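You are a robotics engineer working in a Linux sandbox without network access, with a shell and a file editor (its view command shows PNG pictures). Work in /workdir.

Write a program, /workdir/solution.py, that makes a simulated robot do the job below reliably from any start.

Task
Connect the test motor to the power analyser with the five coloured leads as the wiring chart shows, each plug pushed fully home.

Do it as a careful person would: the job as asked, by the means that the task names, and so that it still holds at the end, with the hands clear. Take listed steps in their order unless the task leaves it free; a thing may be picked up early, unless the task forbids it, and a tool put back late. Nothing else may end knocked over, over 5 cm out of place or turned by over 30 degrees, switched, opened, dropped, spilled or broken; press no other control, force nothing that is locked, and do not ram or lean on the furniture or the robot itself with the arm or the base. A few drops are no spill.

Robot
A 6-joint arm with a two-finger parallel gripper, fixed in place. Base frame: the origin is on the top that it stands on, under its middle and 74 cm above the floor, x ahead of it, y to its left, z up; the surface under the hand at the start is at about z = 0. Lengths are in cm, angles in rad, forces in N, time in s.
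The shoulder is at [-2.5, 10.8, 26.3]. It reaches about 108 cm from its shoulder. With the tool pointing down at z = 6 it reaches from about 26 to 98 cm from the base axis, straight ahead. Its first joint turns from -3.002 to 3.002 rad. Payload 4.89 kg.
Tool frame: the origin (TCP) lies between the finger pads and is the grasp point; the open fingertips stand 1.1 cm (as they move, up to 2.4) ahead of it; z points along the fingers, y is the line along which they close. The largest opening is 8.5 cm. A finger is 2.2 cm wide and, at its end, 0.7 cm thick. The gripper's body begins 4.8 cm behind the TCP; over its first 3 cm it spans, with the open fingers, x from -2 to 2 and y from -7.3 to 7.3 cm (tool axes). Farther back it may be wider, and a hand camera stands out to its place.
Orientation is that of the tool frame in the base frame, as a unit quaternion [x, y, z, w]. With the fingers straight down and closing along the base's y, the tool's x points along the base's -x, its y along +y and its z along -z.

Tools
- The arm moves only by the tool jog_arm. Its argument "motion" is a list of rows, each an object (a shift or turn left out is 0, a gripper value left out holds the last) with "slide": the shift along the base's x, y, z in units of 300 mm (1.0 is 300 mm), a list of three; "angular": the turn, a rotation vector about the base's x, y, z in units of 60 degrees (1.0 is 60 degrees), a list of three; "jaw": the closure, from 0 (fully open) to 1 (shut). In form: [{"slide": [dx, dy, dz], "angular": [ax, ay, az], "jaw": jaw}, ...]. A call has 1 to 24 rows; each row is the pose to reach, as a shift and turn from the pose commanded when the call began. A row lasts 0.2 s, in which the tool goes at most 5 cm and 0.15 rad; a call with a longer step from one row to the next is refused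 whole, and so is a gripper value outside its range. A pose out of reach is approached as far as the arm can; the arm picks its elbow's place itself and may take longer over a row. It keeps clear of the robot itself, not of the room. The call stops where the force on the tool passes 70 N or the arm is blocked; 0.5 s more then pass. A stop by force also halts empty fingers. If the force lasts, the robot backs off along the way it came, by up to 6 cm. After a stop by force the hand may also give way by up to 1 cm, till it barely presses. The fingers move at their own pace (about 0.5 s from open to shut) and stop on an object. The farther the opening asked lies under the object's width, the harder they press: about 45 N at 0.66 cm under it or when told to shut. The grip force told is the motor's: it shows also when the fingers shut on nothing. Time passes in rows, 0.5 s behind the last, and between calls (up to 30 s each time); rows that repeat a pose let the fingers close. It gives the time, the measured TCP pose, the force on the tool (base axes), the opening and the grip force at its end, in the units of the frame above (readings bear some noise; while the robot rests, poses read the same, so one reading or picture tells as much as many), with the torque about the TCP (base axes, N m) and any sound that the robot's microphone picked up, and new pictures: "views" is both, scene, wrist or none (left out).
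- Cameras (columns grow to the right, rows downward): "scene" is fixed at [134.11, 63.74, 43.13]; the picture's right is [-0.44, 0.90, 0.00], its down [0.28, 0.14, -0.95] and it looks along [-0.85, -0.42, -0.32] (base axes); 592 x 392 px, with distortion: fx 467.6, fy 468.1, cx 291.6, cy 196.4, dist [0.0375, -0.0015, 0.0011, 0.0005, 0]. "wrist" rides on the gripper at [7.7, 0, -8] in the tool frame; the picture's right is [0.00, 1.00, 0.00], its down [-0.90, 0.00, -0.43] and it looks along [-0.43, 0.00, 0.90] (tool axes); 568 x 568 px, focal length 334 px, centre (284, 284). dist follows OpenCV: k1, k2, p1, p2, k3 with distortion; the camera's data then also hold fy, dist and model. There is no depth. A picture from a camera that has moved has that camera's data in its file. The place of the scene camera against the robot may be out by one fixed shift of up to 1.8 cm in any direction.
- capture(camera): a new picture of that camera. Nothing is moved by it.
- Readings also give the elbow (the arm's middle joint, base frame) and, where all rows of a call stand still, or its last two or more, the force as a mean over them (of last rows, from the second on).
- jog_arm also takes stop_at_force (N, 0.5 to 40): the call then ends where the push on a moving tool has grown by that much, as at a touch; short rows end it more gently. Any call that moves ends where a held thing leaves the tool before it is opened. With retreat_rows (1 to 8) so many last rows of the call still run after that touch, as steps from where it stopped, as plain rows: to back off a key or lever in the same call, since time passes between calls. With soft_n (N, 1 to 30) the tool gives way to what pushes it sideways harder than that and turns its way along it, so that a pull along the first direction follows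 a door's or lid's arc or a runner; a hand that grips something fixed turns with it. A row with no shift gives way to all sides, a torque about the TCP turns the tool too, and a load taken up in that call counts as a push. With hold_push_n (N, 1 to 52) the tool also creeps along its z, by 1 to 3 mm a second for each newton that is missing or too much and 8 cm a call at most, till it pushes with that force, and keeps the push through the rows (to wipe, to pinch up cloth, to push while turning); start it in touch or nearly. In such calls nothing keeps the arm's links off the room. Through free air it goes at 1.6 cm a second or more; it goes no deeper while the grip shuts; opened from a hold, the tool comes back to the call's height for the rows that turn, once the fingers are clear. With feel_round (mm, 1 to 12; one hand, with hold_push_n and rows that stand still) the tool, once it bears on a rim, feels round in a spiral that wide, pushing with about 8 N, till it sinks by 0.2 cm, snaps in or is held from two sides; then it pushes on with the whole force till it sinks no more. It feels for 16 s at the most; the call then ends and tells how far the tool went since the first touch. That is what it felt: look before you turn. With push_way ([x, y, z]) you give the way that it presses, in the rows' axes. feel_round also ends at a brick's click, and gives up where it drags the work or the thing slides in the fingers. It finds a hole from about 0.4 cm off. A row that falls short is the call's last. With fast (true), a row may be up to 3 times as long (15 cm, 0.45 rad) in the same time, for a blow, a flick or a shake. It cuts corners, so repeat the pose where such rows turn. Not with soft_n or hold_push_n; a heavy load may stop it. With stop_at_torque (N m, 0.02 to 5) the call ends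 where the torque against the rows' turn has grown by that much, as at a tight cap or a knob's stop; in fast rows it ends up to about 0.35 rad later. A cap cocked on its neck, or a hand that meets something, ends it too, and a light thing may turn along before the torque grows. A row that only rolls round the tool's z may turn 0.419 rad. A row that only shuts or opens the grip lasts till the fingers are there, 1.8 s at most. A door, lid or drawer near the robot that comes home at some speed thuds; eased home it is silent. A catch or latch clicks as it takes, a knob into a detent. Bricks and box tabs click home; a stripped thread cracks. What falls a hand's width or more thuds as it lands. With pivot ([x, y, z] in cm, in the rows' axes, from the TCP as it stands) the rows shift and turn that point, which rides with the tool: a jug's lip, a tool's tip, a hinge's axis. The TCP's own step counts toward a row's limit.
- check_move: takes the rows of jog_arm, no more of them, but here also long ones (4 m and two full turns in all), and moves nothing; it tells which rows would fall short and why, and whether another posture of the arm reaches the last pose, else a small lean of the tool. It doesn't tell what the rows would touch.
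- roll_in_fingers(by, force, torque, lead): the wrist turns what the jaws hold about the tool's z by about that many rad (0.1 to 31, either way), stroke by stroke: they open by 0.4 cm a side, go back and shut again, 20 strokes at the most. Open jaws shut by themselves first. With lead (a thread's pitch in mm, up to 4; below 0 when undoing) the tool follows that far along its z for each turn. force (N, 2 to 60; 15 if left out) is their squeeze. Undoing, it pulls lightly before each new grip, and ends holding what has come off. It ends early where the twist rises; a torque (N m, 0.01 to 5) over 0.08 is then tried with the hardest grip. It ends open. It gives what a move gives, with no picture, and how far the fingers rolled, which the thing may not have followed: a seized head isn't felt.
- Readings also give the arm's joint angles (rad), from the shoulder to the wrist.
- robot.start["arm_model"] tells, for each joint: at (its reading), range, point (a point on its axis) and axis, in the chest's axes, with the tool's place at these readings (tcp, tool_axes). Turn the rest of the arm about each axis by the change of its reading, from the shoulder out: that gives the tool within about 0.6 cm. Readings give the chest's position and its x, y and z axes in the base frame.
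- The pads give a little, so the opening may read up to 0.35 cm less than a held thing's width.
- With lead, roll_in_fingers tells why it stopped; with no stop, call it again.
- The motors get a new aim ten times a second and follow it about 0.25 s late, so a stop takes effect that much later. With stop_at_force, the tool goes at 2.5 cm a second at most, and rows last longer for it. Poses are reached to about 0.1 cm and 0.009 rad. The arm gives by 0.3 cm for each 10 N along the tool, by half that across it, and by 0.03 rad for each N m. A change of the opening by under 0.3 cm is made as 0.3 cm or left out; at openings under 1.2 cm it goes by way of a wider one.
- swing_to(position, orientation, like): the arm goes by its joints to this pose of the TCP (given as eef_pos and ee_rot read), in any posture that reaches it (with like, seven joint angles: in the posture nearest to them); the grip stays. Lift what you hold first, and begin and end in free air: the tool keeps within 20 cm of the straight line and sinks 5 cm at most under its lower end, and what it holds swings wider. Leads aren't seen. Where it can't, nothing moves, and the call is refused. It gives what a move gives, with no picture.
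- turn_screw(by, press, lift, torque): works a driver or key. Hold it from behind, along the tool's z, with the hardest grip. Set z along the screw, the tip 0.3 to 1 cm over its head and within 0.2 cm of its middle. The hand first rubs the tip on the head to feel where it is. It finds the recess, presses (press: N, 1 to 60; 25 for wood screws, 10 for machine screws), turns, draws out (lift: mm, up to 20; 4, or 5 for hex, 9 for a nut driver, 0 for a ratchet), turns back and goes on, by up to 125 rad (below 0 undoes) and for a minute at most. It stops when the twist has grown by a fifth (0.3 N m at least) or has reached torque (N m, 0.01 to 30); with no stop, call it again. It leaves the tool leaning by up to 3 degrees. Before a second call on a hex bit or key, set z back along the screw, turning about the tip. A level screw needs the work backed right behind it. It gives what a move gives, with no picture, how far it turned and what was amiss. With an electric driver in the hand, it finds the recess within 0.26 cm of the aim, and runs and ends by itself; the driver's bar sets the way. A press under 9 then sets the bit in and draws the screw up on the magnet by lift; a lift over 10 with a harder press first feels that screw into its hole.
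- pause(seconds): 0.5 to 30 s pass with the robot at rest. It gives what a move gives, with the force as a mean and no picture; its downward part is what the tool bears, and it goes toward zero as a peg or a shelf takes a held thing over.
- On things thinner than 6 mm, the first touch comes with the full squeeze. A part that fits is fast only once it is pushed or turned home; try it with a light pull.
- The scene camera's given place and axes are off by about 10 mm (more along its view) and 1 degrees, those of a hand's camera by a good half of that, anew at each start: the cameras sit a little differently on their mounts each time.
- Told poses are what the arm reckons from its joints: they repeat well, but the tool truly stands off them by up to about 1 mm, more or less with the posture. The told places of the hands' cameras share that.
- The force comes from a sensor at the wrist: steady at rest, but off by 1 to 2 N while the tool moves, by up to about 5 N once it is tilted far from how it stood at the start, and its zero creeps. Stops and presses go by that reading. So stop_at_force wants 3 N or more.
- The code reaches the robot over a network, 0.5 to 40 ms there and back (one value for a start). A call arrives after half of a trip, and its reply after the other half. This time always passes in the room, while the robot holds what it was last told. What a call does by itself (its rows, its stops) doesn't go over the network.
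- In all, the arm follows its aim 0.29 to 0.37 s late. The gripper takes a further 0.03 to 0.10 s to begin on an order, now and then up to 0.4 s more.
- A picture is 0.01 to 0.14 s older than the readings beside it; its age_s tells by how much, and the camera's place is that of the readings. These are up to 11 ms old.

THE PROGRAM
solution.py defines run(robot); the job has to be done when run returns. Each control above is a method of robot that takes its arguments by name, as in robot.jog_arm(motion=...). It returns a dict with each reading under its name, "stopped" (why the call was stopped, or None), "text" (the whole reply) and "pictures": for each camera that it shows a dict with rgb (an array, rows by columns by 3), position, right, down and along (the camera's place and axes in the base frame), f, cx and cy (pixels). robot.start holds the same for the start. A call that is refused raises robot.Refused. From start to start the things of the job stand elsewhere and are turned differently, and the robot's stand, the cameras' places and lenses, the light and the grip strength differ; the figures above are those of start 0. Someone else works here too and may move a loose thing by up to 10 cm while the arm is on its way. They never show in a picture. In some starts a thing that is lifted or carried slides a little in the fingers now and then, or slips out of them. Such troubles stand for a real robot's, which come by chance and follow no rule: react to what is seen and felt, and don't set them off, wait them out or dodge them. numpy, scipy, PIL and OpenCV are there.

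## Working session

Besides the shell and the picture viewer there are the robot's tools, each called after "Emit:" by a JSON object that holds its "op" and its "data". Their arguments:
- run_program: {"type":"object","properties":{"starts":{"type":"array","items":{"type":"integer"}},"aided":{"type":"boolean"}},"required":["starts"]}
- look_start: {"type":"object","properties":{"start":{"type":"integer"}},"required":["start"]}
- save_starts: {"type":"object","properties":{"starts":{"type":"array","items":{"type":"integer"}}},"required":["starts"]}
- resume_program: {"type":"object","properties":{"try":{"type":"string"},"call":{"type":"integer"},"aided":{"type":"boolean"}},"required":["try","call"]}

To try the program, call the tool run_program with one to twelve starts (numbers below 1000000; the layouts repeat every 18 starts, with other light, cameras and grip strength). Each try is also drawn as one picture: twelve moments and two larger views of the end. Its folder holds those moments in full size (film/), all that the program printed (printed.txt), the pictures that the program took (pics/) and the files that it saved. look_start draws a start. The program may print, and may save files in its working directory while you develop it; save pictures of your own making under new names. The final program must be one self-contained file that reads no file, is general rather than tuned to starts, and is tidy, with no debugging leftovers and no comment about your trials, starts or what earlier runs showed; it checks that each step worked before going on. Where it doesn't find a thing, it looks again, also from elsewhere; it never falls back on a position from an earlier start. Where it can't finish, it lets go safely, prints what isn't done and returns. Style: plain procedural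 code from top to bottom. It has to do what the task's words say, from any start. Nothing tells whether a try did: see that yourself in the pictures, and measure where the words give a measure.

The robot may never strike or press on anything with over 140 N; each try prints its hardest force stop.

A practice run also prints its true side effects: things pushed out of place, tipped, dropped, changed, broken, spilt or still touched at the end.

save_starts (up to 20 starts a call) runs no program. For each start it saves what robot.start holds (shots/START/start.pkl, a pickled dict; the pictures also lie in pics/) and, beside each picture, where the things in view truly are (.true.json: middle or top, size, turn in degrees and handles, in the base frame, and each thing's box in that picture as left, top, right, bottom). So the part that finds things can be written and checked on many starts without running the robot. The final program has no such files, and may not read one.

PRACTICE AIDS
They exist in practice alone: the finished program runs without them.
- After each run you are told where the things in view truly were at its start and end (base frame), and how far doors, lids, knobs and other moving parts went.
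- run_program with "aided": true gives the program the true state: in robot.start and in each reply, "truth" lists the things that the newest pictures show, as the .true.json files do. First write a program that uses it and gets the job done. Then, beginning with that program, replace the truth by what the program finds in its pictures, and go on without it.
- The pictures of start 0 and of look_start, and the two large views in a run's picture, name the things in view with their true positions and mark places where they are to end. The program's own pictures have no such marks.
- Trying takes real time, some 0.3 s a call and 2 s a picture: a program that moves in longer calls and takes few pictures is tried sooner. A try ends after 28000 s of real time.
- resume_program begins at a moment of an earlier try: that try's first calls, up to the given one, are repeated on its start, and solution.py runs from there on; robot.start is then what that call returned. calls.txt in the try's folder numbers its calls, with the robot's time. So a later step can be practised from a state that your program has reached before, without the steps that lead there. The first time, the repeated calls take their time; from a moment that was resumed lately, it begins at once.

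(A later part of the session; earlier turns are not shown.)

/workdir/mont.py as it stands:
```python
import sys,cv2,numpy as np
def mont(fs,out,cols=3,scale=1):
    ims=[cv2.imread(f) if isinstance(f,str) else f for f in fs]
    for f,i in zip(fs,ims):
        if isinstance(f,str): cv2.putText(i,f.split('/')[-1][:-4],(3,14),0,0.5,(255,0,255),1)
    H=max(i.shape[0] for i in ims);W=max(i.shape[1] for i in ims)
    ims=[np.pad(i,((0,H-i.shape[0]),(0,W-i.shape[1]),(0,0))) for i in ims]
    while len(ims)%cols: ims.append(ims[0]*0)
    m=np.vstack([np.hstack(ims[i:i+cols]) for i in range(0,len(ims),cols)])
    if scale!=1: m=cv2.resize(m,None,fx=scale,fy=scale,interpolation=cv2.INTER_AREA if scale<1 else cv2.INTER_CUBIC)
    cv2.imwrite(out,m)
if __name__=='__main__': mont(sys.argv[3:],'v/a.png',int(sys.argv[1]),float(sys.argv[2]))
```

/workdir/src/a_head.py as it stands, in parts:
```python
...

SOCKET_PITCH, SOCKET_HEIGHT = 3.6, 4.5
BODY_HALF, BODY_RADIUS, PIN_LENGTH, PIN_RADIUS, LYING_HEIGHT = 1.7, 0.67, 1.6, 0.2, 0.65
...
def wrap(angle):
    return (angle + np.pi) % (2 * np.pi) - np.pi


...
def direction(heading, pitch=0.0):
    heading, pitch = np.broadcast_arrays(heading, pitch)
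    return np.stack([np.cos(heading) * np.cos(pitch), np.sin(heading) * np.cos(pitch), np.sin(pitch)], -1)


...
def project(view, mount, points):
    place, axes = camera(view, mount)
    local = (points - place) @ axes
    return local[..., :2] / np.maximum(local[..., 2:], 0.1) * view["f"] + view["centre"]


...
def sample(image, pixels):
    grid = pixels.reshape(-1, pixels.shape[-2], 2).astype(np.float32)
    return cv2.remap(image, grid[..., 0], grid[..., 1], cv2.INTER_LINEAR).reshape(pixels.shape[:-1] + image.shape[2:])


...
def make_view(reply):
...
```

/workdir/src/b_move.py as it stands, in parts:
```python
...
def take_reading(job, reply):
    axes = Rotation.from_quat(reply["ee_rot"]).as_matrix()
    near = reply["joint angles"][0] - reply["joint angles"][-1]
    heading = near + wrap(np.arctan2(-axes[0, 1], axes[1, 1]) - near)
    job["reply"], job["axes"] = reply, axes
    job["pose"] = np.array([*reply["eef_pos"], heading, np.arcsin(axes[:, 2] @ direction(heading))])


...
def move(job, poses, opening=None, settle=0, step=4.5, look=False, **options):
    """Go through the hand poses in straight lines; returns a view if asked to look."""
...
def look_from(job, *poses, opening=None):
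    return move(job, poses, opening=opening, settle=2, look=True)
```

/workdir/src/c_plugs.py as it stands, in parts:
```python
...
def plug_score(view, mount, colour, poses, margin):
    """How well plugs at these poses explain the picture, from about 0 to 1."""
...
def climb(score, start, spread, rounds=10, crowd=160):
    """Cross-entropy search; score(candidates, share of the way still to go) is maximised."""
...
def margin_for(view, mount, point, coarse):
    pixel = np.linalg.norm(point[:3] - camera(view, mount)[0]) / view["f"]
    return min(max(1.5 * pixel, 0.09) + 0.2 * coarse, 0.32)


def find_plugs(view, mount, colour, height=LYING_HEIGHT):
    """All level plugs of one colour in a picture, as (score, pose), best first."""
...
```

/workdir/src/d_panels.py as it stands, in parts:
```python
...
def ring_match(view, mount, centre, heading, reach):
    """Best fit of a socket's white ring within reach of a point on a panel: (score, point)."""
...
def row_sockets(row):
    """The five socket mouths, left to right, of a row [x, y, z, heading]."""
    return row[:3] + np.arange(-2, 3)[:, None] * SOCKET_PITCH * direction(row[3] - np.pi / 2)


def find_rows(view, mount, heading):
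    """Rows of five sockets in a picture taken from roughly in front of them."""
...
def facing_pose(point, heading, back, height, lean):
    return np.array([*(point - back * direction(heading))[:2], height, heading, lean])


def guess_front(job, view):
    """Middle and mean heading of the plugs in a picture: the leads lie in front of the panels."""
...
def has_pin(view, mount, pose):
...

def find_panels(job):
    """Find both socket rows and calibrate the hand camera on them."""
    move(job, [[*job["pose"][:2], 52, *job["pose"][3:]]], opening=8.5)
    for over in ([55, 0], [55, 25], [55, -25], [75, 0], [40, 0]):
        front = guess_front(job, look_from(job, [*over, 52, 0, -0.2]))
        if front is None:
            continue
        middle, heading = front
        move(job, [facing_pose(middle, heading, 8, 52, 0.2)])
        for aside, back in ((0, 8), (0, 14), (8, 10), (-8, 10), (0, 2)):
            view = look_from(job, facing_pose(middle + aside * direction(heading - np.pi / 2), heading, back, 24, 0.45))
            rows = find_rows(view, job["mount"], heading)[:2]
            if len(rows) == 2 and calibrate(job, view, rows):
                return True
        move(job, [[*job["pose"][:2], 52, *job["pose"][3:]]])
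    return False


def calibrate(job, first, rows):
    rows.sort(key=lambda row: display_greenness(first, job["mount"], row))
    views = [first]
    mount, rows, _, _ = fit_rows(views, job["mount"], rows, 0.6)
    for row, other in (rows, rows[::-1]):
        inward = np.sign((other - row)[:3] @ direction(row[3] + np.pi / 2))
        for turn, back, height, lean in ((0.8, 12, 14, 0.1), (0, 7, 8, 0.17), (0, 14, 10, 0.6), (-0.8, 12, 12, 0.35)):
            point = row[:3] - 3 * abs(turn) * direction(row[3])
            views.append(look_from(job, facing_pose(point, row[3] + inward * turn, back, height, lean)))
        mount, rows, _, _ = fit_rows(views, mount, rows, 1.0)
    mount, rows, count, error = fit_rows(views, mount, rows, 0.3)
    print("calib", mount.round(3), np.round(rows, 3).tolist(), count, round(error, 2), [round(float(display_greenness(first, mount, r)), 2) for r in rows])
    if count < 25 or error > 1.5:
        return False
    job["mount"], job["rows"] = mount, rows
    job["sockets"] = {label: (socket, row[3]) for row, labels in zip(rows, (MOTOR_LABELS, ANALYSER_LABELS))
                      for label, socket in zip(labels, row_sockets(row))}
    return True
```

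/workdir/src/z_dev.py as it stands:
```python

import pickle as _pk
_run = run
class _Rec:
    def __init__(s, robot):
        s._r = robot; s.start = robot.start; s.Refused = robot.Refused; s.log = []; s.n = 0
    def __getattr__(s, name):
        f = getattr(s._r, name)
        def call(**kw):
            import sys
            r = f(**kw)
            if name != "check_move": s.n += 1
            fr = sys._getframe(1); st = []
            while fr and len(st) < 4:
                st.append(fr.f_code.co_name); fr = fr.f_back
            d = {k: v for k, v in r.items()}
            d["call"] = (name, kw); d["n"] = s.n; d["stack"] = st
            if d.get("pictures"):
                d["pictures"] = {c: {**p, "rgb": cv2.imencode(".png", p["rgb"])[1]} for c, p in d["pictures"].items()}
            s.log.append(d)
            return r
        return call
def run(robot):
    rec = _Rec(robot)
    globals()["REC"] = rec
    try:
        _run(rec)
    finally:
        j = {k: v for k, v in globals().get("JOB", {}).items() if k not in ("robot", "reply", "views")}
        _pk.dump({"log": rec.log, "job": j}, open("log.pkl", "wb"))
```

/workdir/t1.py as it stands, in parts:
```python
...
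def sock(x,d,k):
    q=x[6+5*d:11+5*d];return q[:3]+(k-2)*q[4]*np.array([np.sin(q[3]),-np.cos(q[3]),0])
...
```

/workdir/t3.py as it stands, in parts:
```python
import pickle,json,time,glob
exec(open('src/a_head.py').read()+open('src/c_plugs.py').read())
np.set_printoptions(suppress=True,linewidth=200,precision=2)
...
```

```bash
cd /workdir; cat > dv.py <<'E'
import pickle,cv2,numpy as np,sys,glob,time,json
from mont import mont
np.set_printoptions(suppress=True,linewidth=200,precision=2)
def load(run):
    d=pickle.load(open(f'runs/{run}/log.pkl','rb'))
    for r in d['log']:
        for c,p in (r.get('pictures') or {}).items(): p['rgb']=cv2.imdecode(p['rgb'],1)
    return d['log'],d['job']
def pics(L): return [r for r in L if (r.get('pictures') or {}).get('wrist')]
def bgr(r,cam='wrist',gamma=0.8):
    im=r['pictures'][cam]['rgb'][:,:,::-1]
    im=(255*(im/255.)**gamma).astype(np.uint8).copy()
    cv2.putText(im,f"{r['n']} {[s for s in r['stack'] if s not in ('move','look_from')][0]}",(3,18),0,0.7,(255,0,255),2);return im
def lib():
    return ''.join(open(f).read() for f in sorted(glob.glob('src/[a-y]_*.py')))
E
cat > build.sh <<'E'
cd /workdir; cat src/[a-y]_*.py src/z_dev.py > solution.py; python3 -m py_compile solution.py
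E
python3 -c "
from dv import *
exec(lib())
out=[]
for s in (7,3):
    L,J=load(f'004_start{s}');P=pics(L)
    for r in P:
        print(r['n'],r['eef_pos'],r['joint angles'],r['stopped'],r['text'].split('chest axes')[1][60:])
    out+=[bgr(r) for r in (P if s==7 else P[:9])]
mont(out,'v/a.png',5,0.6)
"
```

```text
2 [55.07, 0.03, 51.94] [-0.25, 0.099, 0.0, 1.239, 1.145, 1.623, -0.244] None 
4 [41.59, 34.72, 23.98] [0.661, 0.29, 0.0, 1.765, 1.744, 1.902, 2.344] None 
5 [41.9, 40.74, 24.04] [0.737, 0.398, 0.0, 1.604, 1.669, 1.878, 2.417] None 
6 [71.25, 28.07, 13.99] [0.237, 0.723, 0.0, 1.363, 1.995, 1.628, 2.623] None 
7 [62.54, 24.44, 8.03] [0.253, 0.625, 0.0, 1.756, 2.339, 1.731, 1.841] None 
8 [62.68, 31.45, 10.0] [0.485, 0.791, 0.0, 1.408, 1.88, 2.091, 2.154] None 
9 [53.98, 28.28, 11.92] [0.433, 0.456, 0.0, 2.032, 2.615, 1.901, 1.196] None 
10 [28.47, 27.27, 14.0] [0.562, -0.026, 0.0, 2.508, 2.508, 1.665, 1.314] None 
11 [37.04, 23.58, 8.01] [0.4, 0.267, 0.0, 2.396, 2.602, 1.726, 1.962] None 
12 [36.95, 30.61, 10.08] [0.712, 0.449, 0.0, 2.014, 2.049, 2.018, 2.367] None 
13 [45.65, 27.47, 11.98] [0.391, 0.419, 0.0, 1.918, 2.005, 1.698, 2.77] None 
14 [49.56, 31.08, 41.99] [0.3, 0.014, 0.0, 1.642, 1.705, 1.428, 1.874] None 
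2 [55.01, -0.0, 51.97] [-0.251, 0.099, 0.0, 1.239, 1.143, 1.621, -0.244] None 
4 [41.16, 33.69, 24.05] [0.62, 0.288, 0.0, 1.749, 1.676, 1.836, 2.538] None 
5 [42.77, 39.4, 24.0] [0.681, 0.41, 0.0, 1.573, 1.6, 1.819, 2.59] None 
6 [34.06, 37.84, 23.98] [0.761, 0.269, 0.0, 1.77, 1.641, 1.791, 2.663] None 
7 [49.33, 33.29, 24.06] [0.539, 0.408, 0.0, 1.585, 1.649, 1.868, 2.45] None 
8 [39.36, 27.96, 23.98] [0.55, 0.171, 0.0, 1.906, 1.731, 1.864, 2.461] None 
10 [55.05, 25.05, 51.97] [0.208, 0.237, 0.0, 1.075, 1.122, 1.531, 0.208] None 
12 [54.34, 36.01, 24.0] [0.56, 0.499, 0.0, 1.47, 1.698, 1.934, 2.222] None 
13 [76.52, 32.85, 13.98] [0.279, 0.876, 0.0, 1.073, 1.861, 1.623, 2.641] None 
14 [67.93, 29.05, 8.02] [0.3, 0.745, 0.0, 1.524, 2.222, 1.737, 1.869] None 
15 [67.87, 36.11, 10.05] [0.506, 0.93, 0.0, 1.131, 1.745, 2.084, 2.159] None 
16 [59.36, 32.65, 11.96] [0.461, 0.567, 0.0, 1.826, 2.519, 1.904, 1.196] None 
17 [33.3, 32.78, 13.98] [0.616, 0.145, 0.0, 2.316, 2.477, 1.67, 1.379] None 
18 [42.0, 29.07, 8.02] [0.464, 0.386, 0.0, 2.189, 2.498, 1.719, 2.037] None 
19 [41.84, 36.06, 10.04] [0.728, 0.574, 0.0, 1.789, 1.939, 2.011, 2.389] None 
20 [50.55, 32.87, 11.99] [0.443, 0.552, 0.0, 1.695, 1.909, 1.688, 2.822] None 
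21 [54.6, 35.98, 41.98] [0.353, 0.182, 0.0, 1.459, 1.693, 1.422, 1.932] None 
```

View /workdir/v/a.png

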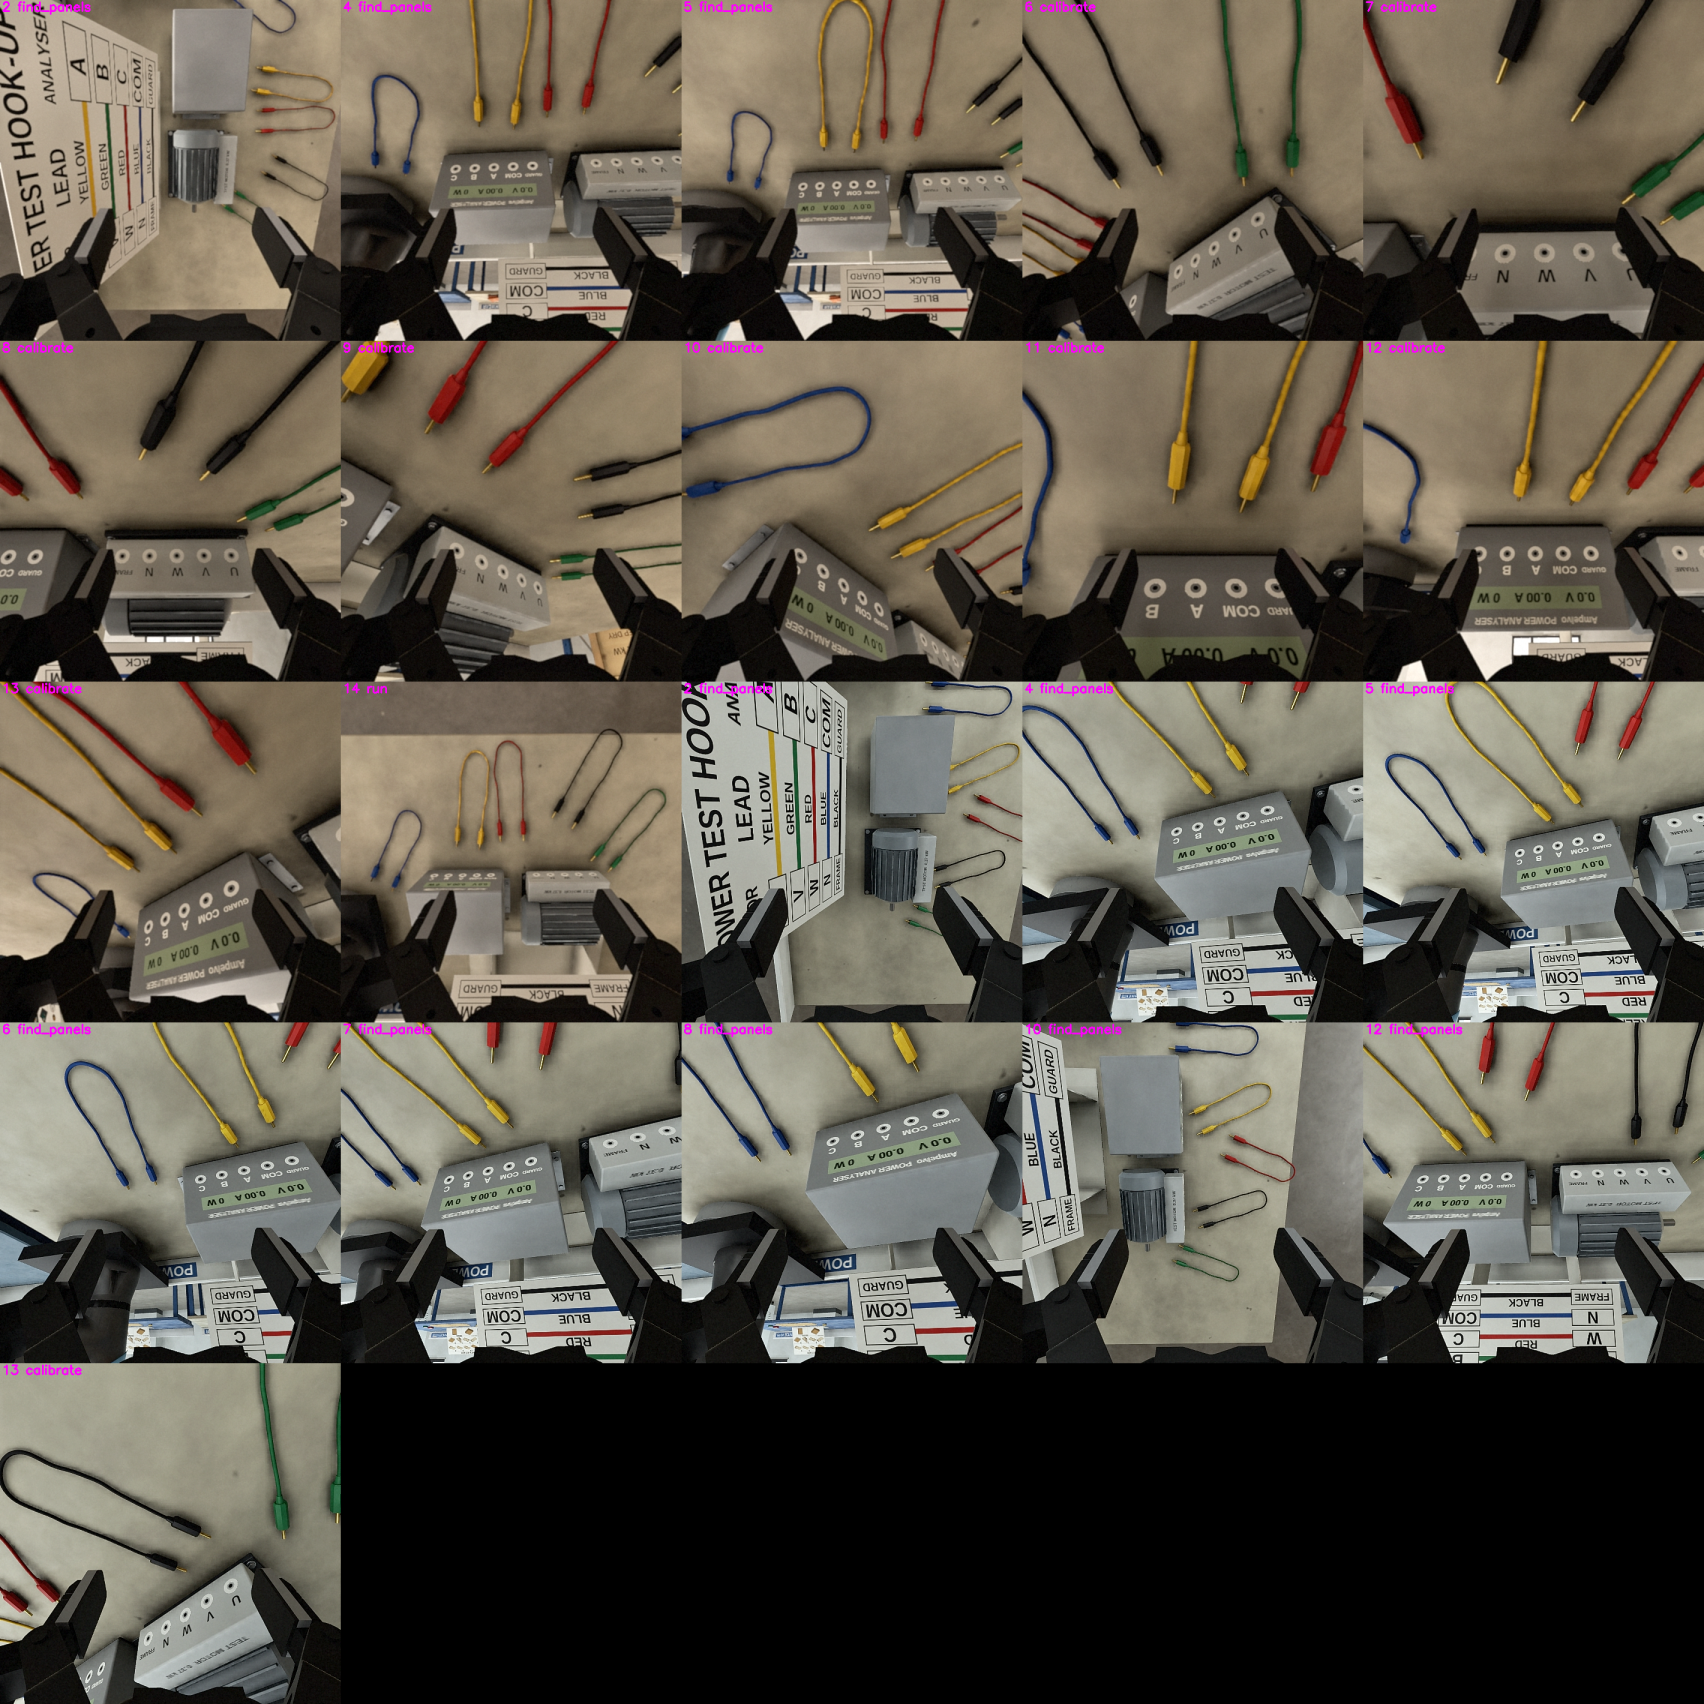

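```bash
cd /workdir; cat > t5.py <<'E'
from dv import *
exec(lib())
for s in range(9):
    L,J=load(f'004_start{s}');P=[r for r in pics(L)]
    P=P[-10:];V=[make_view(r) for r in P];mount=J['mount'];rows=J['rows']
    seen=[]
    for i,view in enumerate(V):
        for r,row in enumerate(rows):
            for k,socket in enumerate(row_sockets(row)):
                rim = project(view, mount, socket + np.array([[1, 1, 1], [-1, 1, -1], [1, -1, -1], [-1, -1, 1]]) * 0.7)
                if sample(view["clear"], rim).min() > 0.9:
                    score, centre = ring_match(view, mount, socket, row[3], .3)
                    if score>.72: seen.append((i,r,k,project(view,mount,centre),score))
    for usef in (0,1):
        def err(x):
            so=[row_sockets(r) for r in x[7:].reshape(-1,4)]
            return np.concatenate([(project(V[i],x[:6],so[r][k])-284)*(1+usef*x[6])+284-p for i,r,k,p,_ in seen]+[x[:3]/1,x[3:6]/.02,x[6:7]])
        f=least_squares(err,np.concatenate([mount,[0],*rows]),x_scale='jac')
        C=np.sqrt(np.diag(np.linalg.inv(f.jac.T@f.jac)))*0.15
        print(s,len(seen),f.x[:3],(f.x[3:7]*1000).round(1),f.x[[8,9,12,13]],np.sqrt(np.mean(f.fun[:-7]**2)).round(3),C[:3],np.mean([q[4] for q in seen]).round(2))
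        if s==7 and not usef:
            for i in range(10):
                e=np.array([f.fun[2*j:2*j+2] for j,o in enumerate(seen) if o[0]==i])
                if len(e):print('   ',i,len(e),e.mean(0),e.std(0))
E
python3 t5.py
```

```text
0 42 [ 0.21  0.51 -0.4 ] [ 4.5 -0.5 -9.5  0. ] [17.04  4.58 17.03  4.57] 0.097 [0.01 0.01 0.02] 0.89
0 42 [ 0.23  0.51 -0.42] [ 4.3 -0.4 -9.5  0.8] [17.04  4.58 17.03  4.57] 0.095 [0.02 0.01 0.03] 0.89
1 44 [ 0.39  0.16 -0.3 ] [-9.   8.4  2.6 -0. ] [17.08  4.56 17.05  4.56] 0.104 [0.01 0.01 0.02] 0.91
1 44 [ 0.38  0.16 -0.29] [-8.8  8.4  2.6 -0.6] [17.08  4.56 17.05  4.56] 0.105 [0.02 0.01 0.03] 0.91
2 44 [0.32 0.08 0.27] [-7.8 -3.7 -1.6  0. ] [17.03  4.61 17.01  4.61] 0.148 [0.01 0.01 0.02] 0.89
2 44 [0.3  0.08 0.28] [-7.7 -3.7 -1.7 -0.6] [17.03  4.61 17.01  4.62] 0.148 [0.02 0.01 0.02] 0.89
3 44 [-0.3  -0.45 -0.11] [6.2 2.1 8.4 0. ] [21.96  4.6  21.99  4.59] 0.098 [0.01 0.01 0.02] 0.91
3 44 [-0.31 -0.45 -0.11] [ 6.2  2.1  8.4 -0.3] [21.96  4.6  21.99  4.59] 0.098 [0.02 0.01 0.02] 0.91
4 44 [-0.48 -0.24 -0.15] [ 2.1  4.6 -0.3  0. ] [17.04  4.55 17.03  4.54] 0.134 [0.01 0.01 0.02] 0.91
4 44 [-0.49 -0.24 -0.15] [ 2.1  4.5 -0.3 -0.2] [17.04  4.55 17.03  4.54] 0.134 [0.02 0.01 0.02] 0.91
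5 44 [ 0.66  0.56 -0.55] [ 1.8  9.2  6.5 -0. ] [12.09  4.53 12.07  4.56] 0.15 [0.01 0.01 0.02] 0.92
5 44 [ 0.64  0.56 -0.52] [ 2.1  9.1  6.5 -1.4] [12.09  4.53 12.07  4.56] 0.151 [0.02 0.01 0.03] 0.92
6 43 [-0.03 -0.02  0.43] [ 7.2  9.9  1.9 -0. ] [-17.04   4.66 -17.01   4.63] 0.127 [0.01 0.01 0.02] 0.92
6 43 [-0.02 -0.02  0.42] [7.1 9.9 1.9 0.6] [-17.03   4.66 -17.01   4.63] 0.128 [0.02 0.01 0.02] 0.92
7 39 [ 0.41 -0.88 -0.41] [-6.3  6.1  9.2  0. ] [17.05  4.39 17.08  4.38] 0.225 [0.02 0.01 0.02] 0.9
    0 6 [0.18 0.01] [0.18 0.06]
    1 4 [-0.02 -0.29] [0.09 0.11]
    2 2 [-0.3  0.4] [0.07 0.07]
    3 4 [0.2  0.16] [0.36 0.09]
    4 4 [-0.05 -0.27] [0.18 0.06]
    5 4 [-0.1  -0.16] [0.08 0.13]
    6 3 [ 0.02 -0.14] [0.06 0.11]
    7 3 [0.22 0.15] [0.15 0.05]
    8 4 [-0.09  0.13] [0.03 0.09]
    9 5 [-0.21  0.22] [0.14 0.09]
7 39 [ 0.38 -0.88 -0.39] [-6.   6.   9.2 -1.2] [17.06  4.39 17.08  4.38] 0.226 [0.03 0.01 0.03] 0.9
8 45 [ 0.61  0.23 -0.66] [-3.   7.3  3.2 -0. ] [11.98  4.6  11.99  4.61] 0.124 [0.01 0.01 0.02] 0.91
8 45 [ 0.58  0.23 -0.63] [-2.7  7.3  3.3 -1.7] [11.98  4.61 12.    4.61] 0.125 [0.02 0.01 0.03] 0.91
```

```bash
cd /workdir; python3 - <<'E'
s=open('src/d_panels.py').read()
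old=s[s.index('def find_panels'):s.index('def calibrate')]
new='''def find_panels(job):
    """Find both socket rows and calibrate the hand camera on them."""
    move(job, [[*job["pose"][:2], 52, *job["pose"][3:]]], opening=8.5)
    for over in ([55, 0], [55, 25], [55, -25], [75, 0], [40, 0]):
        front = guess_front(job, look_from(job, [*over, 52, 0, -0.2]))
        if front is None:
            continue
        front = guess_front(job, look_from(job, facing_pose(*front, 0, 50, -0.1))) or front
        middle, heading = front
        for aside, back in ((0, 12), (9, 12), (-9, 12), (0, 18), (0, 5)):
            view = look_from(job, facing_pose(middle + aside * direction(heading - np.pi / 2), heading, back, 26, 0.45))
            rows = find_rows(view, job["mount"], heading)[:2]
            if len(rows) == 2 and calibrate(job, view, rows):
                return True
            if rows:
                heading = rows[0][3]
        move(job, [[*job["pose"][:2], 52, *job["pose"][3:]]])
    return False


'''
open('src/d_panels.py','w').write(s.replace(old,new))
s=open('src/a_head.py').read().replace("3.6, 4.5","3.6, 4.57");open('src/a_head.py','w').write(s)
E
cat > src/e_main.py <<'E'
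LEAN=0.17
def fit_plug(views, mount, colour, pose):
    def score(poses, coarse):
        return np.mean([plug_score(v, mount, colour, poses, margin_for(v, mount, pose, coarse)) for v in views], 0)
    return climb(score, pose, [0.2, 0.2, 0.2, 0.06, 0.06], rounds=12, crowd=200)

def show(job,tag):
    r=job['reply'];print(tag,r['time_s'],r['eef_pos'],job['pose'][3:].round(3),r['ft_force'],r['ft_torque'],r['width'],r['stopped'],r['text'].split('chest axes')[1][58:].replace('\n',' '))

def do_end(job,colour,label,slow):
    m=job['mount'];sock,h=job['sockets'][label]
    mid=(job["rows"][0] + job["rows"][1]) / 2
    move(job,[[*job['pose'][:2],16,*job['pose'][3:]]])
    v=look_from(job, facing_pose(mid[:3], h, 10, 44, -0.15),opening=2.8)
    c=[(s,p) for s,p in find_plugs(v,m,colour) if s>0.62 and 1<(mid[:3]-p[:3])@direction(h) and has_pin(v,m,p) and all(np.linalg.norm(p[:2]-q[:2])>5 or abs(wrap(p[3]-h))>0.5 for q in job['done'].get(colour,[]))][:2]
    print(colour,label,[(round(float(s),2),p.round(1).tolist()) for s,p in c])
    if not c: return
    p=min(c,key=lambda q:np.linalg.norm(q[1][:3]-sock))[1]
    v1=look_from(job,facing_pose(p[:3],p[3],-3,14,0.0))
    v2=look_from(job,facing_pose(p[:3],p[3],0.7,7,LEAN))
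    p,s=fit_plug([v1,v2],m,colour,p)
    print('fit',p.round(3),s)
    g=facing_pose(p[:3],p[3],0.75,2.62,LEAN)
    move(job,[g+[0,0,0.5,0,0]],settle=1)
    move(job,[g-[0,0,0.3,0,0]],step=0.2,stop_at_force=4);show(job,'touch')
    move(job,[job['pose']+[0,0,0.05,0,0]],opening=0,settle=3,look=True);show(job,'shut')
    table=mid[2]-SOCKET_HEIGHT
    off=(np.array([*p[:2],table+0.65])-job['pose'][:3]);ahead=off@direction(job['pose'][3]);dz=off[2]
    print('in hand',ahead,dz)
    look_from(job,job['pose']+[0,0,6,0,0])
    pre=facing_pose(sock,h,ahead+BODY_HALF+PIN_LENGTH+0.8,sock[2]-dz,LEAN)
    move(job,[[*job['pose'][:2],13,*job['pose'][3:]],[*(pre[:2]-2*direction(h)[:2]),13,h,LEAN]])
    look_from(job,pre);show(job,'pre')
    r=job['robot'];f=direction(h)
    e=pre[:3]-job['pose'][:3]
    def push(d,n=1,**k):
        take_reading(job,r.jog_arm(motion=[{'slide':(d*(i+1)/n/30).tolist()} for i in range(n)]+[{'slide':(d/30).tolist()}],**k))
        q=job['reply'];print('  push %.2f'%((job['pose'][:3]-pre[:3])@f-0.8),(job['pose']-pre).round(3)[[0,2,4]],q['ft_force'],q['ft_torque'],q['stopped'],q['text'].split('chest axes')[1][58:].replace('\n',' '))
        return -np.array(q['ft_force'])@f
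    push(e+0.6*f)
    for i in range(20):
        if push((0.2 if slow else 0.5)*f)>(55 if slow else 35): break
    r.capture(camera='wrist')
    push(-0.5*f,views='wrist')
    move(job,[job['pose']],opening=2.2,settle=2,look=True)
    look_from(job,job['pose']+[0,0,6,0,0])
    job['done'].setdefault(colour,[]).append(sock)

def run(robot):
    job = {"robot": robot, "mount": np.zeros(6), "axis": np.array(robot.start["arm_model"]["point"][0][:2]),'done':{}}
    globals()["JOB"] = job
    take_reading(job, robot.start)
    if not find_panels(job):
        print("no panels")
        return
    for i,(c,l) in enumerate((('black','FRAME'),('black','GUARD'),('yellow','A'),('yellow','U'),('red','W'),('red','C'),('blue','COM'),('blue','N'),('green','V'),('green','B'))):
        do_end(job,c,l,i<2)
    mid = (job["rows"][0] + job["rows"][1]) / 2
    move(job,[[*job['pose'][:2],16,*job['pose'][3:]]])
    look_from(job, facing_pose(mid[:3], job["rows"][0][3], 10, 30, 0))
E
sh build.sh
```

```text
(no output)
```

Emit:
{"op": "run_program", "data": {"starts": [0]}}

```text
start 0: the program crashed; ended at 244 s after 171 calls; force stops 4, the hardest at 84 N; side effects: ww black lead is still touched; picture: runs/005_start0/film.png
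truly, at the start (base frame, cm): yellow lead middle [46.6, 40.7, 0.3]; yellow plug middle [49.8, 28.5, 0.6], turned -179.0 degrees; yellow plug middle [43.8, 28.4, 0.6], turned -179.0 degrees; green lead middle [79.6, 39.8, 0.4]; green plug middle [86.6, 29.0, 0.6], turned -158.0 degrees; green plug middle [81.2, 27.6, 0.6], turned -162.0 degrees; red lead middle [55.2, 40.6, 0.3]; red plug middle [62.3, 30.1, 0.6], turned -159.0 degrees; red plug middle [56.7, 28.0, 0.6], turned -159.0 degrees; blue lead middle [31.8, 36.6, 0.3]; blue plug middle [33.1, 24.0, 0.6], turned 172.0 degrees; blue plug middle [27.2, 24.8, 0.6], turned 172.0 degrees; black lead middle [76.9, 40.7, 0.5]; black plug middle [74.1, 28.1, 0.7], turned 154.0 degrees; black plug middle [68.8, 31.4, 0.6], turned 155.0 degrees
truly, at the end (base frame, cm): yellow lead middle [53.0, 31.7, 1.7]; yellow plug middle [62.8, 22.5, 0.9], turned -179.0 degrees; yellow plug middle [46.5, 18.2, 4.6], turned 180.0 degrees; green lead middle [55.4, 22.7, 2.8]; green plug middle [65.3, 27.9, 0.8], turned 116.0 degrees; green plug middle [66.0, 26.0, 0.7], turned 95.0 degrees; red lead middle [52.6, 38.5, 0.3]; red plug middle [60.7, 28.9, 0.6], turned -154.0 degrees; red plug middle [54.9, 25.9, 0.7], turned -158.0 degrees; blue lead middle [31.8, 36.6, 0.3]; blue plug middle [33.1, 24.0, 0.6], turned 172.0 degrees; blue plug middle [27.2, 24.8, 0.6], turned 172.0 degrees; black lead middle [51.6, 19.6, 5.6]; black plug middle [65.3, 18.2, 4.6], turned -179.0 degrees; black plug middle [53.5, 19.1, 4.7], turned -178.0 degrees; wiring chart middle [63.6, -14.4, 20.8], turned 177.0 degrees
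the measured one
  push -0.43 [ 2.865  0.913 -0.035] [37.3, 3.6, -1.7] [-0.06, -0.75, -0.13] stopped in row 2: the force on the tool passed its limit at 76 N (the readings are from after the stop); the commanded pose is now the measured one s so far: 4, the hardest at 84 N stopped in row 2: the force on the tool passed its limit at 76 N (the readings are from after the stop); the commanded pose is now the measured one
  push -0.06 [ 3.005  0.953 -0.036] [34.9, 4.4, -1.4] [-0.04, -0.67, -0.11] None s so far: 4, the hardest at 84 N
  push 0.48 [ 3.035  0.913 -0.038] [35.3, 5.3, -1.7] [0.12, -0.66, -0.08] None s so far: 4, the hardest at 84 N
  push 0.91 [ 3.035  0.903 -0.04 ] [35.9, 7.6, -1.6] [0.04, -0.69, -0.08] None s so far: 4, the hardest at 84 N
  push 1.32 [ 3.035  0.953 -0.043] [38.3, 9.5, -2.5] [0.14, -0.71, -0.05] None s so far: 4, the hardest at 84 N
  push 1.74 [ 3.125  0.973 -0.048] [38.9, 12.8, -2.0] [0.13, -0.69, -0.04] None s so far: 4, the hardest at 84 N
  push 2.10 [ 3.175  0.973 -0.049] [39.9, 15.2, -2.3] [0.26, -0.78, 0.0] None s so far: 4, the hardest at 84 N
  push 2.53 [ 3.235  0.943 -0.055] [40.6, 21.8, -3.4] [0.24, -0.88, -0.01] None ]] stops so far: 4, the hardest at 84 N
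  push 2.61 [ 3.265  0.953 -0.059] [41.1, 35.0, -4.6] [0.33, -0.89, 0.06] None ]] stops so far: 4, the hardest at 84 N
  push 2.52 [ 3.245  0.983 -0.052] [40.6, 21.1, -2.9] [0.31, -0.87, 0.01] None s so far: 4, the hardest at 84 N
Traceback (most recent call last):
  File "solution.py", line 474, in run
    _run(rec)
    ~~~~^^^^^
  File "solution.py", line 444, in run
    do_end(job,c,l,i<2)
    ~~~~~~^^^^^^^^^^^^^
  File "solution.py", line 432, in do_end
    move(job,[job['pose']],opening=2.2,settle=2,look=True)
    ~~~~^^^^^^^^^^^^^^^^^^^^^^^^^^^^^^^^^^^^^^^^^^^^^^^^^^
  File "solution.py", line 139, in move
    take_reading(job, job["robot"].jog_arm(motion=motion, **options))
                      ~~~~~~~~~~~~~~~~~~~~^^^^^^^^^^^^^^^^^^^^^^^^^^
  File "solution.py", line 458, in call
    r = f(**kw)
Refused: row 1 steps farther than a row can; nothing moved
```

```bash
cd /workdir; head -62 runs/005_start0/printed.txt | cut -c1-200
```

```text
calib [ 0.238  0.564 -0.439  0.004 -0.001 -0.009] [[72.574, 17.031, 4.589, 4.712], [46.562, 17.03, 4.584, 4.712]] 37 0.16 [0.01, 0.27]
black FRAME [(0.99, [69.1, 31.9, 0.6, 4.3, 0.0]), (0.94, [74.4, 28.5, 0.6, 4.2, 0.0])]
fit [ 7.4549e+01  2.8524e+01  8.1200e-01  4.2720e+00 -6.8000e-02] 0.5134972
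touch 43.3 [74.88, 29.18, 2.55] [-2.01   0.173] [0.1, -0.5, 1.6] [0.08, 0.01, -0.02] 2.77 stopped in row 4: the force on the tool changed by as much as was asked; the commanded pose now lies on the ro
shut 44.8 [74.91, 29.18, 2.6] [-2.01   0.173] [0.3, 0.2, 1.5] [0.0, 0.05, -0.02] 1.3 None 
in hand 0.747470098795479 -1.9331896633768286
pre 49.6 [65.35, 21.86, 6.45] [-1.575  0.17 ] [0.3, 0.3, -0.2] [-0.02, 0.04, 0.0] 1.3 None 
  push -0.22 [ 0.023  0.027 -0.   ] [0.8, 0.6, 0.1] [-0.08, 0.1, -0.03] None 
  push -0.03 [-0.007  0.067 -0.   ] [-0.2, 2.9, 0.4] [-0.05, 0.12, -0.06] None 
  push 0.17 [-0.057  0.067  0.001] [-0.6, 1.2, 1.3] [-0.03, 0.12, -0.07] None 
  push 0.26 [-0.007  0.057 -0.   ] [-2.5, 3.3, 3.5] [-0.05, 0.16, -0.16] None ]]
  push 0.41 [-0.017  0.077 -0.004] [-1.5, 5.3, 1.1] [0.11, 0.16, -0.12] None 
  push 0.68 [-0.007  0.067 -0.002] [-2.0, 5.0, 3.0] [-0.16, 0.11, -0.11] None ]]
  push 0.85 [-0.047  0.047 -0.003] [-1.1, 5.1, 1.3] [0.02, 0.17, -0.09] None 
  push 0.97 [-0.047  0.077 -0.004] [-0.8, 8.8, 3.3] [-0.01, 0.19, -0.1] None ]]
  push 1.02 [-0.047  0.077 -0.006] [-2.4, 12.3, 2.9] [-0.05, 0.14, -0.13] None ]]
  push 1.06 [-0.047  0.087 -0.01 ] [-0.1, 16.3, 2.6] [0.1, 0.11, -0.08] None ]]
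  push 1.14 [-0.047  0.087 -0.011] [-1.1, 18.6, 2.9] [0.18, 0.18, -0.11] None 
  push 1.49 [-0.037  0.067 -0.009] [-1.3, 14.5, 1.9] [0.03, 0.1, -0.08] None d: snap
  push 1.58 [-0.047  0.057 -0.009] [-0.2, 19.0, 0.6] [0.06, 0.1, -0.03] None 
  push 1.58 [-0.047  0.057 -0.011] [0.3, 25.7, 0.0] [0.04, 0.04, -0.03] None 
  push 1.59 [-0.057  0.067 -0.014] [2.2, 29.2, -0.5] [0.14, 0.03, -0.03] None 
  push 1.61 [-0.067  0.067 -0.024] [2.3, 35.6, -1.4] [0.28, 0.01, -0.04] None 
  push 1.63 [-0.057  0.067 -0.028] [-0.3, 40.7, 1.2] [0.44, 0.1, -0.1] None 
  push 1.65 [-0.057  0.067 -0.037] [0.4, 46.5, -2.4] [0.7, 0.11, -0.11] None ]]
  push 1.74 [-0.057  0.037 -0.044] [1.4, 49.1, -3.9] [0.85, 0.08, -0.09] None ]]
  push 1.88 [-0.047 -0.023 -0.051] [0.2, 51.4, -3.6] [0.97, 0.11, -0.09] None ]]
  push 2.00 [-0.047 -0.033 -0.055] [1.5, 53.0, -4.3] [1.14, 0.11, -0.06] None ]]
  push 1.99 [-0.047 -0.043 -0.048] [0.4, 37.4, -4.4] [1.09, 0.03, -0.01] None ]]
black GUARD [(0.83, [65.8, 24.2, 0.6, 5.1, 0.0])]
fit [65.798 24.332  0.691  5.128  0.067] 0.52741504
touch 87.8 [65.49, 25.05, 2.53] [-1.157  0.168] [0.1, -0.2, 1.0] [0.06, 0.02, 0.01] 2.77 stopped in row 5: the force on the tool changed by as much as was asked; the commanded pose now lies on the row
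shut 89.3 [65.53, 25.03, 2.6] [-1.158  0.167] [0.9, 0.4, 1.2] [-0.04, 0.13, -0.02] 1.3 None 
in hand 0.7471629518955256 -1.9331896633768286
pre 94.0 [53.89, 22.18, 7.46] [-1.577  0.17 ] [35.0, 3.5, 1.4] [-0.1, -0.92, 0.67] 1.51 None 
  push -0.29 [ 0.135  0.113 -0.006] [35.5, 7.1, 2.4] [0.04, -0.91, 0.63] None 
  push -0.27 [ 0.065  0.043 -0.013] [34.6, 13.3, 2.3] [0.21, -0.84, 0.56] None 
  push -0.27 [-0.005  0.053 -0.02 ] [32.7, 19.9, 1.0] [0.32, -0.8, 0.52] None 
  push -0.25 [ 0.005  0.053 -0.026] [32.4, 25.3, 0.9] [0.41, -0.74, 0.58] None 
  push -0.24 [-0.015  0.053 -0.028] [32.5, 29.9, 0.9] [0.44, -0.73, 0.68] None 
  push -0.22 [-0.035  0.093 -0.036] [33.6, 36.3, 0.8] [0.68, -0.76, 0.67] None 
  push -0.19 [-0.045  0.103 -0.041] [34.0, 42.4, 2.0] [0.77, -0.61, 0.75] None 
  push -0.10 [-0.015  0.083 -0.044] [32.8, 46.0, -0.6] [1.05, -0.72, 0.78] None 
  push -0.06 [-0.045  0.123 -0.05 ] [34.4, 49.4, -1.4] [1.01, -0.64, 0.82] None 
  push 0.16 [-0.005  0.073 -0.05 ] [33.6, 49.6, 0.4] [1.03, -0.74, 0.87] None 
  push 0.37 [ 0.005  0.053 -0.05 ] [35.1, 50.7, -0.6] [1.04, -0.66, 0.91] None 
  push 0.54 [-0.025  0.123 -0.05 ] [34.8, 50.2, -0.8] [0.97, -0.74, 0.88] None 
  push 1.38 [-0.125 -0.007 -0.027] [30.1, 32.0, -0.5] [0.51, -0.69, 0.33] None 
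  push 1.39 [-0.125 -0.017 -0.03 ] [30.0, 38.6, -0.3] [0.52, -0.63, 0.38] None 
  push 1.41 [-0.135 -0.017 -0.038] [31.1, 45.6, -3.2] [0.69, -0.67, 0.43] None ]]
  push 1.42 [-0.125 -0.027 -0.04 ] [30.2, 48.2, -3.2] [0.76, -0.61, 0.43] None ]]
  push 1.44 [-0.115 -0.007 -0.045] [30.6, 54.9, -4.0] [0.91, -0.6, 0.43] None ]]
  push 1.48 [-0.125 -0.007 -0.053] [31.9, 59.7, -4.4] [1.03, -0.69, 0.47] None ]]
  push 1.48 [-0.125 -0.037 -0.044] [31.2, 45.2, -4.0] [0.89, -0.71, 0.44] None ]]
yellow A [(0.95, [43.8, 28.9, 0.6, 4.7, 0.0]), (0.92, [49.8, 29.0, 0.6, 4.7, 0.0])]
fit [43.914 28.83   0.583  4.766 -0.079] 0.7618508
touch 128.9 [43.91, 29.55, 2.52] [-1.517  0.17 ] [0.6, 0.1, 0.6] [0.01, 0.09, -0.01] 2.77 stopped in row 5: the force on the tool changed by as much as was asked; the commanded pose now lies on the ro
shut 130.4 [43.91, 29.57, 2.6] [-1.518  0.17 ] [1.0, 0.0, 0.6] [0.03, 0.17, -0.01] 1.3 None 
in hand 0.7391910626669469 -1.9331896633768286
pre 134.8 [46.6, 21.87, 6.58] [-1.575  0.167] [0.8, 0.7, -0.1] [-0.09, 0.1, -0.01] 1.3 None 
  push -0.21 [-0.005 -0.067 -0.003] [0.4, 0.7, 0.4] [-0.08, 0.07, -0.01] None 
  push 0.16 [-0.035 -0.007 -0.004] [0.4, 3.2, 2.3] [0.0, 0.16, -0.04] None 
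```

```bash
cd /workdir; python3 -c "
from dv import *
L,J=load('005_start0');P=pics(L)
print([(r['n']) for r in P])
print([ (r['n'],[k for k in r if 'sound' in k], r['text'][-30:]) for r in L if 'snap' in r['text']])
for r in L:
    if 52<r['n']<66: print(r['n'],r['eef_pos'],r['ft_force'],r['width'],r['stopped'])
mont([bgr(r) for r in P[11:31]],'v/a.png',5,0.66)
"
```

```text
[2, 3, 4, 5, 6, 7, 8, 9, 10, 11, 12, 14, 15, 16, 19, 20, 22, 44, 45, 46, 47, 49, 50, 51, 54, 55, 57, 76, 77, 78, 79, 81, 82, 83, 86, 87, 89, 98, 99, 100, 101, 103, 104, 105, 108, 109, 111, 122, 123, 124, 125, 127, 128, 129, 132, 133, 135, 146, 147, 148, 149, 151, 152, 153, 156, 157, 159, 169, 170]
[(34, [], ', [0.0, 0.0, 1.0]]\nheard: snap'), (95, [], ', [0.0, 0.0, 1.0]]\nheard: snap')]
53 [65.49, 25.05, 2.53] [0.1, -0.2, 1.0] 2.77 stopped in row 5: the force on the tool changed by as much as was asked; the commanded pose now lies on the row's line, as far along as the tool got
54 [65.53, 25.03, 2.6] [0.9, 0.4, 1.2] 1.3 None
55 [65.49, 25.02, 8.56] [0.4, 0.7, -3.2] 1.3 None
56 [54.92, 23.76, 13.26] [37.8, -2.7, -21.1] 1.51 None
57 [53.89, 22.18, 7.46] [35.0, 3.5, 1.4] 1.51 None
58 [53.9, 21.36, 6.63] [35.5, 7.1, 2.4] 1.55 None
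59 [53.83, 21.34, 6.56] [34.6, 13.3, 2.3] 1.48 None
60 [53.76, 21.34, 6.57] [32.7, 19.9, 1.0] 1.55 None
61 [53.77, 21.32, 6.57] [32.4, 25.3, 0.9] 1.55 None
62 [53.75, 21.31, 6.57] [32.5, 29.9, 0.9] 1.55 None
63 [53.73, 21.29, 6.61] [33.6, 36.3, 0.8] 1.55 None
64 [53.72, 21.26, 6.62] [34.0, 42.4, 2.0] 1.55 None
65 [53.75, 21.17, 6.6] [32.8, 46.0, -0.6] 1.55 None
```

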